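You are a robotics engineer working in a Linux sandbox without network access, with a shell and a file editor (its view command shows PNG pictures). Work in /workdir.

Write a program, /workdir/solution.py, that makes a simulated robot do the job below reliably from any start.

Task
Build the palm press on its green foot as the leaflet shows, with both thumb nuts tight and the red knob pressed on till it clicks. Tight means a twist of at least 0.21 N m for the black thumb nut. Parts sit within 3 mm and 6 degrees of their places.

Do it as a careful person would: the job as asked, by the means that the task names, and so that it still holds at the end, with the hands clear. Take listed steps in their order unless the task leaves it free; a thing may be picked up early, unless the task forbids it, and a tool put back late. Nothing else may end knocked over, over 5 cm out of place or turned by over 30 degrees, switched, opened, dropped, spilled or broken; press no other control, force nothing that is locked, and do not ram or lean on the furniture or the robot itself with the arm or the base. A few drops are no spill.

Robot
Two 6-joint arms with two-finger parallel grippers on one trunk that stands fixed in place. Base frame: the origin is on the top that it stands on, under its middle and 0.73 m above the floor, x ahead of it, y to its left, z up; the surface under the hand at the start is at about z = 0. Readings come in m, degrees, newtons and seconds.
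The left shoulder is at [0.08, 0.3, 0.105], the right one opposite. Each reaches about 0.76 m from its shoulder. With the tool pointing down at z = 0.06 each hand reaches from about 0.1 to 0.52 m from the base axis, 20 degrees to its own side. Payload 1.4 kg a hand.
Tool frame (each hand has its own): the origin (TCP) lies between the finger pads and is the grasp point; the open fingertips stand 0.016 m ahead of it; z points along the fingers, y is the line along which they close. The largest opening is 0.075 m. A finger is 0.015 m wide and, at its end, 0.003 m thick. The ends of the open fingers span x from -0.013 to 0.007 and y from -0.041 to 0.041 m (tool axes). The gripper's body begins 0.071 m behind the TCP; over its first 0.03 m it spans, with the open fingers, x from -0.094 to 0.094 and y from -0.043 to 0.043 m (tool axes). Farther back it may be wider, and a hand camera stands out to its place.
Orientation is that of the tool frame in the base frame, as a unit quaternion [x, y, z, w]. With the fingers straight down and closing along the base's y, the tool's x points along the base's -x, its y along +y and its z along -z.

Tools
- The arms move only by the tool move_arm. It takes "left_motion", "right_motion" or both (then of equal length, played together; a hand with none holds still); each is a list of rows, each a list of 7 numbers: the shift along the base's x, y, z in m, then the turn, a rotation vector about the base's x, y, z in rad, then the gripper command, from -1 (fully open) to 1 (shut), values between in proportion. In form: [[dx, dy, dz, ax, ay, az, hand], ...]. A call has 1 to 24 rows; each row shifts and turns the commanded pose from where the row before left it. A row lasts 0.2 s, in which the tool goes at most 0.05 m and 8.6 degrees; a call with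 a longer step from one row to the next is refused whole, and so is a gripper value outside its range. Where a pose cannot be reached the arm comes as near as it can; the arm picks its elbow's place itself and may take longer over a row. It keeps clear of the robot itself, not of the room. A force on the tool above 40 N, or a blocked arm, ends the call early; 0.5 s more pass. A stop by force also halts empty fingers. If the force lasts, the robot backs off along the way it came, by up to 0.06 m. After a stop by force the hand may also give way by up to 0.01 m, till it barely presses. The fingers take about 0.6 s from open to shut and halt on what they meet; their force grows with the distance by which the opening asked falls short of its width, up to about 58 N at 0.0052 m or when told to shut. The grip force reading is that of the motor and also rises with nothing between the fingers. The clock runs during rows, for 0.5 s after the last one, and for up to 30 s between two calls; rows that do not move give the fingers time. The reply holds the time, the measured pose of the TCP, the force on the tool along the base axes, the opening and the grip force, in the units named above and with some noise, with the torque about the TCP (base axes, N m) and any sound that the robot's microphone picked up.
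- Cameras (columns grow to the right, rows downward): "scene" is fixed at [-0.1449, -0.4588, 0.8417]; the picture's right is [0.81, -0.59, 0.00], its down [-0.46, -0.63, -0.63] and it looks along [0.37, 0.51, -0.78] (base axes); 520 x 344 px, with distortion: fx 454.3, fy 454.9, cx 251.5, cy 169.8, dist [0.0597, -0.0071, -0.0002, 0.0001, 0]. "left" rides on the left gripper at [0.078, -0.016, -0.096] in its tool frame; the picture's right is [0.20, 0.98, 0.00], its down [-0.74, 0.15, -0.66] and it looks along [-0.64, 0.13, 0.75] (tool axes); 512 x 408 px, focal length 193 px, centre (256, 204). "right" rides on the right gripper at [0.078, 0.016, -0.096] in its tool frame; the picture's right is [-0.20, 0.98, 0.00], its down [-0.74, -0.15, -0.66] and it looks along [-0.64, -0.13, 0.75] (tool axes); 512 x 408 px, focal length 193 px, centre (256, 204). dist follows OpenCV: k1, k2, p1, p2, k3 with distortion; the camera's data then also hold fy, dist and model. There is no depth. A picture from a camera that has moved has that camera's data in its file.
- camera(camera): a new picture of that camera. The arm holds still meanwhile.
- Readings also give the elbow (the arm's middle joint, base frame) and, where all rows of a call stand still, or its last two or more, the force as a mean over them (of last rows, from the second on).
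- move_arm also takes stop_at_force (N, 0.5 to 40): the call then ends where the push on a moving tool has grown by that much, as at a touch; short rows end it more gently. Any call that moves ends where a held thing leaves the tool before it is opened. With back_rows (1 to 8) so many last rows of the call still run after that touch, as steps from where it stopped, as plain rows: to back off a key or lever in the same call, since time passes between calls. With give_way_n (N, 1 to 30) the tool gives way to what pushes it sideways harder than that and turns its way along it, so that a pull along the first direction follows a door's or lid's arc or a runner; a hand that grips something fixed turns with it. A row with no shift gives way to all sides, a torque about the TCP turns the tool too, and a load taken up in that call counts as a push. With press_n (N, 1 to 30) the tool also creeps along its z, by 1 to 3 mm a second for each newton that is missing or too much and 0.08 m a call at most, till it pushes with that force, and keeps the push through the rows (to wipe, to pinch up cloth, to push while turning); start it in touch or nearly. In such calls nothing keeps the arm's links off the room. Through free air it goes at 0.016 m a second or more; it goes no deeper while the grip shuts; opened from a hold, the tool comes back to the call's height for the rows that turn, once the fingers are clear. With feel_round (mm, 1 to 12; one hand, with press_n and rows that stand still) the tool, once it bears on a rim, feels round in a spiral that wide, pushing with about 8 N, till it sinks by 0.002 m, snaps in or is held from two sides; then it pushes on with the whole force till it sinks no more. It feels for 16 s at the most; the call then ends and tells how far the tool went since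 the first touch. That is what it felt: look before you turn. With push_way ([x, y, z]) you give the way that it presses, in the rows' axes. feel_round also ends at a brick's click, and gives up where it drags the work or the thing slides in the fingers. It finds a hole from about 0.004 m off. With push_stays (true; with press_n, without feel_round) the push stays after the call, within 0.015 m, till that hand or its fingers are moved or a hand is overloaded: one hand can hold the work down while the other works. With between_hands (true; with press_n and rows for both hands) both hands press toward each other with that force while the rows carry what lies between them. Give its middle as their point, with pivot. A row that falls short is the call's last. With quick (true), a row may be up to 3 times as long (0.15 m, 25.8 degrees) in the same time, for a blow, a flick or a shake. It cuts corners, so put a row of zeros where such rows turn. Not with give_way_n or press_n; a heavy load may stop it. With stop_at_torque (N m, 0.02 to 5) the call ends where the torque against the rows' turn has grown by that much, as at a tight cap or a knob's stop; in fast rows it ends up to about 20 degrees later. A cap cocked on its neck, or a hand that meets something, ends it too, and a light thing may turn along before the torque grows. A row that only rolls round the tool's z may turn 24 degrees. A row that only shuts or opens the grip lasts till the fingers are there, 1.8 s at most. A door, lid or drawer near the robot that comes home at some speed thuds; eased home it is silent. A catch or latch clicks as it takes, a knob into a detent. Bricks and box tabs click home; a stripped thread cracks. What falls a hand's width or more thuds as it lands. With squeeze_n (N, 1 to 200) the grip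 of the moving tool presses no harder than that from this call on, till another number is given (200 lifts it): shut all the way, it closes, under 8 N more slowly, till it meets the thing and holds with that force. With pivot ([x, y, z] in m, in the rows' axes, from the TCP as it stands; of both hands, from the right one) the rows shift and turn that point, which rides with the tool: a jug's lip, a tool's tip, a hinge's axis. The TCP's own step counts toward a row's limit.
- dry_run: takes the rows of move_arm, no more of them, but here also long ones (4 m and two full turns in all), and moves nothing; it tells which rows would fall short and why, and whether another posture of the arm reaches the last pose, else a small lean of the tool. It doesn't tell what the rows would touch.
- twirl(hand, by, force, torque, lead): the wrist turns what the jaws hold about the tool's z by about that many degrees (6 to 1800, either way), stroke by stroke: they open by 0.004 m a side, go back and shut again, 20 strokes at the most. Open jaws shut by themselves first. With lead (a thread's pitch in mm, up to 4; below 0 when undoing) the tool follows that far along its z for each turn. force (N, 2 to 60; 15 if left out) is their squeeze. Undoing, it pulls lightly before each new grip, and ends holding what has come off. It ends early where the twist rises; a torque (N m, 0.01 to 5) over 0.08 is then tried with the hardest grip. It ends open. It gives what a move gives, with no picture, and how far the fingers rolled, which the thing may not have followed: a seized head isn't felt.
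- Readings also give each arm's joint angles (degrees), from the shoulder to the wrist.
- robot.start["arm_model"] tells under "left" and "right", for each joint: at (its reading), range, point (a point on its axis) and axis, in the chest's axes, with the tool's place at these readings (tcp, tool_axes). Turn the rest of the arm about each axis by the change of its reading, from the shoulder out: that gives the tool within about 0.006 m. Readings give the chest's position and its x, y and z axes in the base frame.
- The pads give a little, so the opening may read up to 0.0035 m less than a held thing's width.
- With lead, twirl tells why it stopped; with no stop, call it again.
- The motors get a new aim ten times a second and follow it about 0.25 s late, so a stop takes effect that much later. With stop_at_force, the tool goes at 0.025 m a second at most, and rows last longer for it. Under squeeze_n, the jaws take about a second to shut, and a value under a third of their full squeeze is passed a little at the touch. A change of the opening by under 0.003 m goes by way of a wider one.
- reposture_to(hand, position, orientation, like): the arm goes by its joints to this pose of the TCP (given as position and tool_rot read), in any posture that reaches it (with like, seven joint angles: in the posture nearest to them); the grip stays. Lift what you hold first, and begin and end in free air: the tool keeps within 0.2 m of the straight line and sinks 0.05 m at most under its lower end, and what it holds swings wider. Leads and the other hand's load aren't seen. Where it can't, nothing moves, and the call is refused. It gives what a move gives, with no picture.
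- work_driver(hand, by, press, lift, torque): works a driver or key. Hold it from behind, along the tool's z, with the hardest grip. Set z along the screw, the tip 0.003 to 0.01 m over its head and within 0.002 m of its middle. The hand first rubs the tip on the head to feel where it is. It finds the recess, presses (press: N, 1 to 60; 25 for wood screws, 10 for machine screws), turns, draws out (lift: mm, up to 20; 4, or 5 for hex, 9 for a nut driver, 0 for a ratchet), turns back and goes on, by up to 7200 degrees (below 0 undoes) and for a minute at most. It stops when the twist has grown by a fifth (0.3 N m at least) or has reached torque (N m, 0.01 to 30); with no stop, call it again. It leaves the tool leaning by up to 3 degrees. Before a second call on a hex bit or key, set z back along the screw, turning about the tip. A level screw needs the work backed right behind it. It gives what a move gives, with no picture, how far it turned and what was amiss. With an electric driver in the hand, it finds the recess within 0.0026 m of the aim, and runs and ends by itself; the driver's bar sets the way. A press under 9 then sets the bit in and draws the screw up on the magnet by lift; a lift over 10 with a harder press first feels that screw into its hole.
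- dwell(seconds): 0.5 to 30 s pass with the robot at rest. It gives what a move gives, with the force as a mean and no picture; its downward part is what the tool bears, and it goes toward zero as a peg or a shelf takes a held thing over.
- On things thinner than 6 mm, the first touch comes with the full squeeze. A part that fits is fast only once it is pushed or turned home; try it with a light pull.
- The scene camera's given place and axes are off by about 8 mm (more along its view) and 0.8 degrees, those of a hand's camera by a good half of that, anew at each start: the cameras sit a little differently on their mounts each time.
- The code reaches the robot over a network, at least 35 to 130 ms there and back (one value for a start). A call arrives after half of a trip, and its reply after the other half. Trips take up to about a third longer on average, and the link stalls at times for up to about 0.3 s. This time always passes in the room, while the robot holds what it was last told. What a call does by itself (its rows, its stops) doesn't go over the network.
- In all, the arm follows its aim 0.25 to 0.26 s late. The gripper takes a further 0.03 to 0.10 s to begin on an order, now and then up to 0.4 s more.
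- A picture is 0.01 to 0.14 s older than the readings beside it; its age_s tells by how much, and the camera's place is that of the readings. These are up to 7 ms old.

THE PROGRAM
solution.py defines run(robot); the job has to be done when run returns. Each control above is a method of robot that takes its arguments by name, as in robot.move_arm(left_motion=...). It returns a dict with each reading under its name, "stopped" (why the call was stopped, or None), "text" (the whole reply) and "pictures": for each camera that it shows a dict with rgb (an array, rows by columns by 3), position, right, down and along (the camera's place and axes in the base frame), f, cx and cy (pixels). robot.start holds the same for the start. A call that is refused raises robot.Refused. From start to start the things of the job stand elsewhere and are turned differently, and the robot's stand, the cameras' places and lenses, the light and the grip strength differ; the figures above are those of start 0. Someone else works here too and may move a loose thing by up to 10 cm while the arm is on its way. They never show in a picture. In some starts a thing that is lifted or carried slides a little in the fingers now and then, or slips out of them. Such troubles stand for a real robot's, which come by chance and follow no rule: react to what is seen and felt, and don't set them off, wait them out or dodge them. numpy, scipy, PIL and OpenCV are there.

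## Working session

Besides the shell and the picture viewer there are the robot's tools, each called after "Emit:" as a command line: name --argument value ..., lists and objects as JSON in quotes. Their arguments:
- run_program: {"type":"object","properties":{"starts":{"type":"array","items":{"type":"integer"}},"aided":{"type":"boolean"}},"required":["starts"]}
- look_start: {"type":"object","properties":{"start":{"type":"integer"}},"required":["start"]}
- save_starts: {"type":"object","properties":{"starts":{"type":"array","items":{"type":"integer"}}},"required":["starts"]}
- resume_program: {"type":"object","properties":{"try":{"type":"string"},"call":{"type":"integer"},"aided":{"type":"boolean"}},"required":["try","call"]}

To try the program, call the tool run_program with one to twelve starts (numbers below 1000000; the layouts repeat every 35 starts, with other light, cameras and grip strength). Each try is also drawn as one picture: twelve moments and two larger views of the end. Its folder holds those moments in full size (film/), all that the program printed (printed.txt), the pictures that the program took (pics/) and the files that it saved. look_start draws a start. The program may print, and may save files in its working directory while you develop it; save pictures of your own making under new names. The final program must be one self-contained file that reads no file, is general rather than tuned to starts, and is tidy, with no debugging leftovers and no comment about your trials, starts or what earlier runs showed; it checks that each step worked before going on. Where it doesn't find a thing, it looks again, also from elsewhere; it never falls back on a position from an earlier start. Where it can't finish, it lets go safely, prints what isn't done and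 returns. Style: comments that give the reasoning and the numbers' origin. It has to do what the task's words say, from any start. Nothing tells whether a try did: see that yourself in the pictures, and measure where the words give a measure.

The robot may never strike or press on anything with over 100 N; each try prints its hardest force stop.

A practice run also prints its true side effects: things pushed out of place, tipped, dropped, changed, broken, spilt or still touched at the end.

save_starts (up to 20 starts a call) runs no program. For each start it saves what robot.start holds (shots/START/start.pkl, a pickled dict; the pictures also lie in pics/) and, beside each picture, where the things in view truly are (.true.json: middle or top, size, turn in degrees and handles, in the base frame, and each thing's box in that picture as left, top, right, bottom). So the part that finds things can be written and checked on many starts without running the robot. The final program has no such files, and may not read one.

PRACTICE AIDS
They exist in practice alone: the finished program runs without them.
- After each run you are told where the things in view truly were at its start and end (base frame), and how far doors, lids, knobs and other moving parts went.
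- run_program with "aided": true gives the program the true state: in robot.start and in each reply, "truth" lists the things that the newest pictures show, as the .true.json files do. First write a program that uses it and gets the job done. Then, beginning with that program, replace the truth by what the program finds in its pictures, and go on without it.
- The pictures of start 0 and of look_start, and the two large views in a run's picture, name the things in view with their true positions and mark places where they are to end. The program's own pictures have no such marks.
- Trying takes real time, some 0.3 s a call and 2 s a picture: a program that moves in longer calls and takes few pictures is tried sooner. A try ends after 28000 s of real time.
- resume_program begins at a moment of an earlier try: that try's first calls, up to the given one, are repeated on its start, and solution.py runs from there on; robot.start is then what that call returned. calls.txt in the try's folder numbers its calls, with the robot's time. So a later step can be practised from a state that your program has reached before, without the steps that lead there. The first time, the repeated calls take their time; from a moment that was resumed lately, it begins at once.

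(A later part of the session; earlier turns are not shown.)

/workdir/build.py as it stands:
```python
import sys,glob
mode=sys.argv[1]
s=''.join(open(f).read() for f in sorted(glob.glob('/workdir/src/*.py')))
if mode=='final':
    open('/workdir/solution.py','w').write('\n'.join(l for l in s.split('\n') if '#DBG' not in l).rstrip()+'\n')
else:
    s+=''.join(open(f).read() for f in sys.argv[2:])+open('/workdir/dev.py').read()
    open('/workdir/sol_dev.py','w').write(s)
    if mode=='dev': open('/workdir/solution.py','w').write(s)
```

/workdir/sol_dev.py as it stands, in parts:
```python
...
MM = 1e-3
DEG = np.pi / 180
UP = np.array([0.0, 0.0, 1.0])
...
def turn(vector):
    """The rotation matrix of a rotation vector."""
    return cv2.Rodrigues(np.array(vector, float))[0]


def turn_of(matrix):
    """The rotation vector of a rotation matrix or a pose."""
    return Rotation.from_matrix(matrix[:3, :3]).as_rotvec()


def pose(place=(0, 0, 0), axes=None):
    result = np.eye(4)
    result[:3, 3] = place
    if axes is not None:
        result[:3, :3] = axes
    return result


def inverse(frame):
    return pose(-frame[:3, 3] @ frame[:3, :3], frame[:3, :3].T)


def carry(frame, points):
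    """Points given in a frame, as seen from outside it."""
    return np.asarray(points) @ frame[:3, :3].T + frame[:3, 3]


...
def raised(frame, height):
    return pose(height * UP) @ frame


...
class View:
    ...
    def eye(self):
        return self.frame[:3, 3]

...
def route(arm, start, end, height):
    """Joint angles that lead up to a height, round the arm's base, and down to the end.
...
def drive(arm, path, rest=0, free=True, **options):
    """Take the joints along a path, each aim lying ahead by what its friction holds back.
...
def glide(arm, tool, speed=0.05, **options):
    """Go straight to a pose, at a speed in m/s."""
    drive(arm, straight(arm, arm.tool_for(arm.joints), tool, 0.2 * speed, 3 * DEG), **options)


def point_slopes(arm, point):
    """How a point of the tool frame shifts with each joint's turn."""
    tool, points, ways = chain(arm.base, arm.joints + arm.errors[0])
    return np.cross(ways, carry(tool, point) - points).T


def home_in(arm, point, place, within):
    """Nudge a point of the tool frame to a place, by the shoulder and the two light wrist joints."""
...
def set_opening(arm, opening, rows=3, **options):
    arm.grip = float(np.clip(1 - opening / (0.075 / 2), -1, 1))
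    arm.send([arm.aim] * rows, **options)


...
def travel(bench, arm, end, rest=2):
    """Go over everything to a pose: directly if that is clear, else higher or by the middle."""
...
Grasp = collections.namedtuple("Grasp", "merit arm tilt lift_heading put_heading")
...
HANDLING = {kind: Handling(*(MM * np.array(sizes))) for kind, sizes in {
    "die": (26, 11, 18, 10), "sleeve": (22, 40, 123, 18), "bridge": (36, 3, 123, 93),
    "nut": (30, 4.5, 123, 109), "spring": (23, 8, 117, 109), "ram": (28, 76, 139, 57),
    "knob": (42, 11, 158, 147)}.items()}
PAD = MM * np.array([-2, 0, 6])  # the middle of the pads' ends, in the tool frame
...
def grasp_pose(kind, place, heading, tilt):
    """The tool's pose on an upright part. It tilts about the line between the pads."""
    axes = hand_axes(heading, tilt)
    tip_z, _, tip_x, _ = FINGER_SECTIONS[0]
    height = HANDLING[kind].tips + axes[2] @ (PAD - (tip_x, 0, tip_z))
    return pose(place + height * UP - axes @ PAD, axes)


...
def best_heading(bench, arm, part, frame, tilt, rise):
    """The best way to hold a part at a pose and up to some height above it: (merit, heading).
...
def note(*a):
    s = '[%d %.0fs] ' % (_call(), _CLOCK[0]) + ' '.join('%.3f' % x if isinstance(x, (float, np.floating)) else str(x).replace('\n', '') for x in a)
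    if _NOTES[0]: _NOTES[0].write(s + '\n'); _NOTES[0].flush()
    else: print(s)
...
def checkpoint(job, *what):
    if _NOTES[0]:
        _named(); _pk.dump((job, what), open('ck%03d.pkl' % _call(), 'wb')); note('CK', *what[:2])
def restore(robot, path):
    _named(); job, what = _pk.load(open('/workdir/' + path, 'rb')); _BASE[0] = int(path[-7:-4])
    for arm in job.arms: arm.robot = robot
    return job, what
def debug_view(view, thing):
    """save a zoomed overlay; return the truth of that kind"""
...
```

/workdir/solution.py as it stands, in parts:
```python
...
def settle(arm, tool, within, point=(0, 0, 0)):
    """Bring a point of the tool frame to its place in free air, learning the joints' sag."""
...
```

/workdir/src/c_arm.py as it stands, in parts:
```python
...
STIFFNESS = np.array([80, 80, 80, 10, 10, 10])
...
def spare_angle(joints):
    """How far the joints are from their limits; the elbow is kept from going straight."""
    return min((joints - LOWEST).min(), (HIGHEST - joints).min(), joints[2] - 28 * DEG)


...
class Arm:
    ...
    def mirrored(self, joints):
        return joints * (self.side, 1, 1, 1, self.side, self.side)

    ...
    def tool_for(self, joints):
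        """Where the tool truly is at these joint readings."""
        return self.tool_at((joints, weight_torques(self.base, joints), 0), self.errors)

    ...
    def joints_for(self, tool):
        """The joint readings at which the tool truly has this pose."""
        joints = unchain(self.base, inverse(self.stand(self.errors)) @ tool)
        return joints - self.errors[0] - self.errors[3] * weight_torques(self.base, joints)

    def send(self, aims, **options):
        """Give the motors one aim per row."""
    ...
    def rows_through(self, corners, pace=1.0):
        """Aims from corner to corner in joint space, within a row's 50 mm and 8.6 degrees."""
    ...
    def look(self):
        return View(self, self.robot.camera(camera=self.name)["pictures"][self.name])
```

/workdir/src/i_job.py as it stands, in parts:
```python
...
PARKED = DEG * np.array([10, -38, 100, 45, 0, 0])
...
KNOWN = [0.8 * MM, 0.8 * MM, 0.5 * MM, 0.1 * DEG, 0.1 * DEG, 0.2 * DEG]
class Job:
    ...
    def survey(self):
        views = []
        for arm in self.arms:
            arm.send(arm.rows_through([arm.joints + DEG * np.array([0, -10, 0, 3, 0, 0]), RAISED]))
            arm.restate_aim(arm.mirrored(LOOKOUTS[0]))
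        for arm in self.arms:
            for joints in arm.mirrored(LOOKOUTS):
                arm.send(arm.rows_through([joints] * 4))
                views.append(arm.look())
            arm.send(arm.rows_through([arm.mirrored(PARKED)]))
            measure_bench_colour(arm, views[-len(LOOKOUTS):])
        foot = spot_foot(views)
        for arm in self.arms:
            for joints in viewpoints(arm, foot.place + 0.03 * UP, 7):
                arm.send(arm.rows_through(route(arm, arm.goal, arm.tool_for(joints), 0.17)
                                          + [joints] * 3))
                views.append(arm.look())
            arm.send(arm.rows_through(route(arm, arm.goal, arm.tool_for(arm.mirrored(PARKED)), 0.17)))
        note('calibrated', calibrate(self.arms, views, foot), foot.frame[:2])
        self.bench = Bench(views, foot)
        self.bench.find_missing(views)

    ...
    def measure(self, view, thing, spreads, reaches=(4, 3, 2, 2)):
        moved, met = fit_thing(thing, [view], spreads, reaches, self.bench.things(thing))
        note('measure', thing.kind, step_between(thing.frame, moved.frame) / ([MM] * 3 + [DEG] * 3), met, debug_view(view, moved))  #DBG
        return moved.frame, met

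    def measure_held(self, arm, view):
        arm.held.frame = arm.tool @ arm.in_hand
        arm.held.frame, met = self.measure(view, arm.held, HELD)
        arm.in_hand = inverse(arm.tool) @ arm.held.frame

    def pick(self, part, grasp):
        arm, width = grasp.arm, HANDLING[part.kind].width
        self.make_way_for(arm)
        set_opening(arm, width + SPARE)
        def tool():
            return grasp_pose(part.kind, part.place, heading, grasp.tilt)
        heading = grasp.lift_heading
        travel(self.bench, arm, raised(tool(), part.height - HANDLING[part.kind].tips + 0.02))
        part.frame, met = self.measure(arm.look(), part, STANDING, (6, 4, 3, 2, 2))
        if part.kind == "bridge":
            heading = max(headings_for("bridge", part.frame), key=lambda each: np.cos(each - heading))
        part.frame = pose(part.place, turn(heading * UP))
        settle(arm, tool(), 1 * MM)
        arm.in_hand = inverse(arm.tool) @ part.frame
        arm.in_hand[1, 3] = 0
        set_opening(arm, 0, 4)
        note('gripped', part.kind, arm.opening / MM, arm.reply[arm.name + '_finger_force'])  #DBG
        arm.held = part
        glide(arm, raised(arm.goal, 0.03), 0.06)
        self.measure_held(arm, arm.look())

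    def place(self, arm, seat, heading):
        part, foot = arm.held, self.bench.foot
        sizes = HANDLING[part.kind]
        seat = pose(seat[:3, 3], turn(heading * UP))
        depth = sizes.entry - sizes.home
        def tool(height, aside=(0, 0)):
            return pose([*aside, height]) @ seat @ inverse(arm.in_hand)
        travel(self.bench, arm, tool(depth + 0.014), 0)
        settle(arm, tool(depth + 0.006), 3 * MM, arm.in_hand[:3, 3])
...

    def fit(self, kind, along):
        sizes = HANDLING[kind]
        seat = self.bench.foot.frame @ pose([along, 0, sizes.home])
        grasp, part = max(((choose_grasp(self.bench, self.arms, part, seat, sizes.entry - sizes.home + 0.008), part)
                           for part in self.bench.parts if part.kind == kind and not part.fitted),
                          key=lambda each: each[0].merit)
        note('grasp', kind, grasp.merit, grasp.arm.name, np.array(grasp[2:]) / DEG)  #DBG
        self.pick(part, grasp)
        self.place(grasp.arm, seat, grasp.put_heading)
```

```bash
cd /workdir && export OMP_NUM_THREADS=1 OPENBLAS_NUM_THREADS=1 && python3 - <<'E'
s=open('src/i_job.py').read()
s=s.replace("        settle(arm, tool(), 1 * MM)\n","        glide(arm, tool(), 0.06)\n        home_in(arm, PAD, carry(tool(), PAD), 0.6 * MM)\n")
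a=s.index('    def place('); b=s.index('    def fit(')
s=s[:a]+'''    def start_in(self, arm, seat, heading, tries=6):
        part, foot = arm.held, self.bench.foot
        sizes = HANDLING[part.kind]
        seat = pose(seat[:3, 3], turn(heading * UP))
        depth = sizes.entry - sizes.home
        travel(self.bench, arm, raised(seat, depth + 0.015) @ inverse(arm.in_hand), 0)
        glide(arm, raised(seat, depth + 0.007) @ inverse(arm.in_hand), 0.02)
        checkpoint(self, 'hover', part.kind, seat, heading)  #DBG
        view = arm.look()
        self.measure_held(arm, view)
        seat = self.measure(view, foot, KNOWN)[0] @ inverse(foot.frame) @ seat
        tip = arm.in_hand[:3, 3]
        def lag():
            return (arm.tool @ arm.in_hand - seat)[:3, 3]
        for attempt in range(tries):
            aside = 0.5 * MM * np.sqrt(attempt) * np.array([np.cos(2.4 * attempt), np.sin(2.4 * attempt), 0])
            sink = point_slopes(arm, tip)[:, 1]
            hover = pose(depth * UP + aside + 4 * MM * sink / sink[2]) @ seat
            glide(arm, hover @ inverse(arm.in_hand))
            home_in(arm, tip, hover[:3, 3], 0.4 * MM)
            note('hover', lag() / MM, turn_of(arm.tool @ arm.in_hand @ inverse(seat)) / DEG)  #DBG
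            drive(arm, [arm.joints - np.eye(6)[1] * down * MM / sink[2] for down in (2, 4, 6, 8, 10)], free=False)
            note('tap', part.kind, attempt, lag() / MM, depth / MM, arm.reply[arm.name + '_wrist_force'])  #DBG
            if lag()[2] < depth - 0.003:
                break
        return seat

    def place(self, arm, seat, heading):
        part = arm.held
        sizes = HANDLING[part.kind]
        seat = self.start_in(arm, seat, heading)
        glide(arm, raised(seat, -0.001) @ inverse(arm.in_hand), 0.04, free=False)
        note('home', part.kind, (arm.tool @ arm.in_hand - seat)[:3, 3] / MM, arm.reply[arm.name + '_wrist_force'])  #DBG
        drive(arm, [arm.joints])
        set_opening(arm, sizes.width + 0.010)
        arm.held, part.frame, part.fitted = None, seat, True
        glide(arm, raised(arm.goal, part.height - sizes.tips + 0.02), 0.06)
        self.measure(arm.look(), part, KNOWN)

'''+s[b:]
s=s.replace("arm.send(arm.rows_through([joints] * 4))","drive(arm, [joints], 2, free=False)").replace("arm.send(arm.rows_through([arm.mirrored(PARKED)]))","drive(arm, [arm.mirrored(PARKED)], free=False)")
s=s.replace('''arm.send(arm.rows_through(route(arm, arm.goal, arm.tool_for(joints), 0.17)
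                                          + [joints] * 3))''',"drive(arm, route(arm, arm.goal, arm.tool_for(joints), 0.17), 2)").replace("arm.send(arm.rows_through(route(arm, arm.goal, arm.tool_for(arm.mirrored(PARKED)), 0.17)))","drive(arm, route(arm, arm.goal, arm.tool_for(arm.mirrored(PARKED)), 0.17), free=False)")
open('src/i_job.py','w').write(s)
E
cat > e3.py <<'E'
def run(robot):
    job, _ = restore(robot, 'runs/010_start2/ck174.pkl')
    for arm in job.arms: arm.trims = np.zeros((2, 6)); arm.target = arm.joints
    arm = job.arms[0]; b = job.bench
    seat = b.foot.frame @ pose([0.05, 0, 0.109]); part = max((p for p in b.parts if p.kind == 'nut'), key=lambda p: p.place[1])
    tilt = 5 * DEG; bear = np.arctan2(*(seat[:3, 3] - arm.base)[1::-1])
    hs = [bear + h * DEG for h in range(130, -131, -8) if min(spare_angle(arm.joints_for(grasp_pose('nut', seat[:3, 3] + z * UP, bear + h * DEG, tilt))) for z in (0, .02)) > 0]
    note('stroke', (hs[0] - bear) / DEG, (hs[-1] - bear) / DEG)
    job.pick(part, Grasp(1, arm, tilt, best_heading(b, arm, part, part.frame, tilt, 0.03)[1], hs[0]))
    seat = job.start_in(arm, seat, hs[0], 1)
    def tr():
        v = arm.look(); part.frame = pose((arm.tool @ arm.in_hand)[:3, 3]); debug_view(v, part)
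        return [(t['centre'], t['yaw'], t['tilt'], t['foot_top_z']) for t in robot.truth if t['name'] == 'black thumb nut' and t['centre'][2] > 0.05]
    note(tr()); checkpoint(job, 'onstud', 'nut', seat, hs, tilt, part)
    z = (arm.tool @ arm.in_hand)[2, 3]
    for stroke in range(5):
        for chunk in np.array_split(hs, 3):
            path = [arm.joints_for(grasp_pose('nut', np.r_[seat[:2, 3], z - 0.002], h, tilt)) for h in chunk]
            drive(arm, path, free=False)
            way = (path[-1] - path[-2]) / (8 * DEG)
            note('turn', (arm.target - arm.joints) / DEG, 'tq', STIFFNESS * (arm.target - arm.joints) @ way, arm.reply['left_torque'], (arm.tool @ arm.in_hand - seat)[:3, 3] / MM, arm.opening)
        note(tr())
        z = (arm.tool @ arm.in_hand)[2, 3]
        drive(arm, [arm.joints]); set_opening(arm, 0.042)
        drive(arm, [arm.joints_for(grasp_pose('nut', np.r_[seat[:2, 3], z], h, tilt)) for h in hs[::-1]], 1)
        note(tr())
        set_opening(arm, 0, 4, squeeze_n=15); note(arm.opening, arm.reply['left_finger_force'])
    checkpoint(job, 'onstud', 'nut', seat, hs, tilt, part)
E
python3 build.py dev e3.py; tail -2 runs/010_start2/calls.txt | cut -c1-100
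```

```text
173 349.7 s move_arm
174 349.8 s camera
```

Emit:
resume_program --try "010_start2" --call 174 --aided true

```text
start 2: the program ran to its end; ended at 516 s after 72 calls; force stops 0; side effects: pp nut1 is still touched; picture: runs/012_start2/film.png
truly, at the start (base frame, m): brass nest die middle [0.446, 0.204, 0.01], turned 62.0 degrees; spacer sleeve middle [0.216, 0.094, 0.038], turned 55.0 degrees; spacer sleeve middle [0.394, 0.349, 0.038], turned -110.0 degrees; green press bridge middle [0.254, -0.248, 0.012], turned 114.0 degrees; return spring middle [0.378, 0.112, 0.008], turned 163.0 degrees; steel ram middle [0.451, 0.093, 0.051], turned -101.0 degrees; black thumb nut middle [0.354, -0.022, 0.008], turned -138.0 degrees; black thumb nut middle [0.231, 0.364, 0.008], turned -104.0 degrees; red palm knob middle [0.244, -0.033, 0.016], turned -18.0 degrees; big plunger middle [0.387, 0.433, 0.016], turned -60.0 degrees; big plunger middle [0.349, 0.433, 0.016], turned -130.0 degrees; big plunger middle [0.311, 0.433, 0.016], turned 160.0 degrees; return spring coils middle [0.378, 0.112, 0.023], slid to 0.0 (shut 0.0, open 0.014); spring and plunger holder middle [0.33, 0.455, 0.006], turned -90.0 degrees; short steel spring coils middle [0.387, 0.477, 0.016], slid to 0.0 (shut 0.0, open 0.007); big plunger middle [0.273, 0.433, 0.016], turned 90.0 degrees
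truly, at the end (base frame, m): brass nest die middle [0.28, 0.109, 0.02], turned -10.0 degrees; spacer sleeve middle [0.28, 0.16, 0.056], turned 119.0 degrees; green press bridge middle [0.28, 0.11, 0.105], turned -90.0 degrees; return spring middle [0.378, 0.112, 0.008], turned 163.0 degrees; steel ram middle [0.451, 0.093, 0.051], turned -101.0 degrees; black thumb nut middle [0.28, 0.16, 0.12], turned -127.0 degrees; red palm knob middle [0.244, -0.033, 0.016], turned -18.0 degrees; return spring coils middle [0.378, 0.112, 0.023], slid to 0.0 (shut 0.0, open 0.014); big plunger middle [0.273, 0.433, 0.016], turned 90.0 degrees; big plunger middle [0.311, 0.433, 0.016], turned 160.0 degrees; big plunger middle [0.349, 0.433, 0.016], turned -130.0 degrees; palm press leaflet middle [0.587, 0.06, 0.133], turned -90.0 degrees; big plunger middle [0.387, 0.433, 0.016], turned -60.0 degrees; spring and plunger holder middle [0.33, 0.455, 0.006], turned -90.0 degrees
truly, parts that move: return spring coils slides from 0 (shut) to 14 (open) mm: 0 at the start, 0 to 0 on the way, 0 at the end; short steel spring coils slides from 0 (shut) to 7 (open) mm: 0 at the start, 0 to 0 on the way, 0 at the end
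```

```bash
cd /workdir && cat runs/012_start2/notes.txt && wc -l src/*.py *.py
```

```text
[174 0s] stroke 114.000 -118.000
[174 0s] travel right [ 0.316 -0.343  0.371] room 0.033 0.020 19 0.163 False
[176 355s] travel left [0.225 0.365 0.051] room 0.021 0.020 17 0.163 False
[178 360s] measure nut [ 0.75  -0.136  0.148  0.002 -0.005  0.   ] 0.686 [([0.231, 0.364, 0.008], 0)]
[180 362s]   nudge [2.88  2.919 0.143] [-0.179 -0.798  0.561] [-0.052 -0.059  0.025 -0.102  0.105 -0.012]
[181 363s]   nudge [0.505 0.525 0.306] [-0.123 -0.109  0.102] [-0.019 -0.142  0.011  0.132 -0.115  0.004]
[181 363s] homed 2 [-0.245 -0.48   0.413]
[182 364s] gripped nut 28.600 59.700
[184 366s] measure nut [ 0.192 -0.173  0.389  0.055 -0.82   0.   ] 0.551 [([0.231, 0.365, 0.039], 0)]
[184 366s] travel left [0.278 0.16  0.158] room 0.016 0.016 14 0.167 False
[186 370s] CK hover nut
[187 370s] measure nut [-0.175 -0.022  0.206  0.004 -0.314 -0.   ] 0.516 [([0.278, 0.16, 0.137], 1)]
[187 370s] measure foot [-0.234  0.399  0.026  0.023  0.008 -0.064] 0.713 []
[189 372s]   nudge [-1.211  1.104  0.541] [-0.157  0.328  0.141] [ 0.095  0.167 -0.035  0.265 -0.156  0.194]
[190 373s]   nudge [-0.657  0.678 -0.526] [0.108 0.204 0.097] [-0.083  0.093 -0.026 -0.106 -0.194  0.002]
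[191 374s]   nudge [-0.057 -1.387 -0.545] [ 0.18  -0.103 -0.387] [-0.027  0.181 -0.027  0.172 -0.007  0.003]
[192 374s]   nudge [-0.585 -0.234 -0.574] [ 0.152  0.108 -0.142] [ 0.093 -0.052  0.016  0.027 -0.145 -0.004]
[192 374s] homed 4 [-0.262  0.212  0.207]
[192 374s] hover [-0.163 -0.006 17.793] [ 0.463 -0.125 -0.43 ]
[193 376s] tap nut 0 [ 0.75  -0.33   8.568] 14.000 [-1.9, 0.2, 0.4]
[194 376s] [([0.28, 0.16, 0.124], -48.0, 0, [0.116, 0.132])]
[194 376s] CK onstud nut
[195 380s] turn [-0.063 -0.258  0.188 -0.104  0.125 -0.701] tq 0.087 [0.05, 0.03, 0.08] [ 0.136 -0.528  7.388] 0.028
[196 384s] turn [-0.05  -0.276  0.212 -0.064  0.024 -0.535] tq 0.118 [0.28, -0.17, 0.06] [0.348 0.3   7.227] 0.028
[197 388s] turn [ 0.062 -0.185  0.026  0.108 -0.349 -1.052] tq 0.214 [-0.18, 0.06, 0.07] [0.664 0.675 6.986] 0.028
[198 388s] [([0.28, 0.16, 0.123], 79.0, 0, [0.116, 0.131])]
[203 401s] [([0.28, 0.16, 0.123], 79.0, 0, [0.116, 0.131])]
[204 403s] 0.029 11.800
[205 407s] turn [ 0.106  0.212  0.148  0.03  -0.088 -0.396] tq 0.059 [0.03, 0.02, 0.04] [ 0.153 -0.696  7.521] 0.029
[206 412s] turn [-0.033  0.029  0.286 -0.045  0.136 -0.638] tq 0.118 [-0.07, 0.03, 0.09] [ 0.288 -0.278  7.19 ] 0.029
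[207 416s] turn [-0.07  -0.347  0.583 -0.42  -0.168 -0.962] tq 0.253 [-0.16, -0.06, 0.05] [0.597 0.649 7.097] 0.029
[208 416s] [([0.28, 0.16, 0.122], -152.0, 0, [0.115, 0.13])]
[214 430s] [([0.28, 0.16, 0.122], -152.0, 0, [0.115, 0.13])]
[215 432s] 0.029 11.200
[216 436s] turn [-0.105 -0.032  0.456 -0.262  0.101 -0.792] tq 0.104 [0.05, 0.04, 0.1] [ 0.628 -0.597  8.051] 0.029
[217 441s] turn [-0.076 -0.317  0.782 -0.451  0.205 -0.735] tq 0.182 [0.06, -0.13, 0.06] [ 0.351 -0.55   7.994] 0.029
[218 445s] turn [ 0.012 -0.219  0.597 -0.388 -0.182 -1.046] tq 0.261 [-0.18, -0.05, 0.05] [0.479 0.335 7.809] 0.029
[219 445s] [([0.28, 0.16, 0.122], -22.0, 0, [0.114, 0.129])]
[225 459s] [([0.28, 0.16, 0.122], -23.0, 0, [0.114, 0.129])]
[226 461s] 0.029 9.900
[227 465s] turn [-0.126  0.091  0.234 -0.073  0.089 -0.793] tq 0.130 [0.05, 0.06, 0.07] [ 0.528 -0.445  8.288] 0.029
[228 470s] turn [-0.159  0.049  0.29  -0.07   0.318 -0.537] tq 0.113 [0.04, -0.02, 0.04] [ 0.104 -0.247  8.075] 0.029
[229 474s] turn [-0.133 -0.072  0.338 -0.156 -0.049 -0.749] tq 0.166 [-0.2, -0.05, 0.05] [0.629 0.425 7.935] 0.029
[230 474s] [([0.28, 0.16, 0.121], 106.0, 0, [0.113, 0.128])]
[235 487s] [([0.28, 0.16, 0.121], 105.0, 0, [0.113, 0.128])]
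[236 489s] 0.029 15.400
[237 492s] turn [-0.283 -0.023  0.397 -0.335  0.216 -1.3  ] tq 0.209 [0.22, 0.02, 0.05] [ 0.434 -0.331  8.749] 0.029
[238 496s] turn [-0.078 -0.332  0.719 -0.496  0.107 -0.54 ] tq 0.149 [0.06, -0.15, 0.05] [0.276 0.05  8.552] 0.029
[239 501s] turn [ 0.105 -0.177  0.376 -0.15  -0.386 -1.157] tq 0.263 [-0.17, -0.12, 0.02] [0.771 0.544 7.95 ] 0.029
[240 501s] [([0.28, 0.16, 0.12], -127.0, 0, [0.112, 0.127])]
[245 514s] [([0.28, 0.16, 0.12], -127.0, 0, [0.112, 0.127])]
[246 516s] 0.029 13.400
[246 516s] CK onstud nut
[246 516s] END real 821.221 cpu 2.134
    86 src/a_geometry.py
   187 src/b_shapes.py
   195 src/c_arm.py
   216 src/d_vision.py
   193 src/e_calibration.py
   162 src/f_search.py
   128 src/g_motion.py
    63 src/h_grasp.py
   131 src/i_job.py
     9 build.py
    31 c1.py
    54 c2.py
   113 c3.py
    30 c4.py
    27 c5.py
    29 c6.py
    43 cov.py
    36 cov2.py
    59 dev.py
    22 e1.py
     7 e2.py
    28 e3.py
    42 f1.py
    56 fr.py
    23 fr2.py
    44 kin.py
    12 lay.py
    21 lay2.py
    63 lib0.py
    14 mont.py
    38 off.py
  1448 sol_dev.py
  1448 solution.py
    10 t1.py
    10 t2.py
     8 t3.py
    11 t4.py
    10 t5.py
  5107 total
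```

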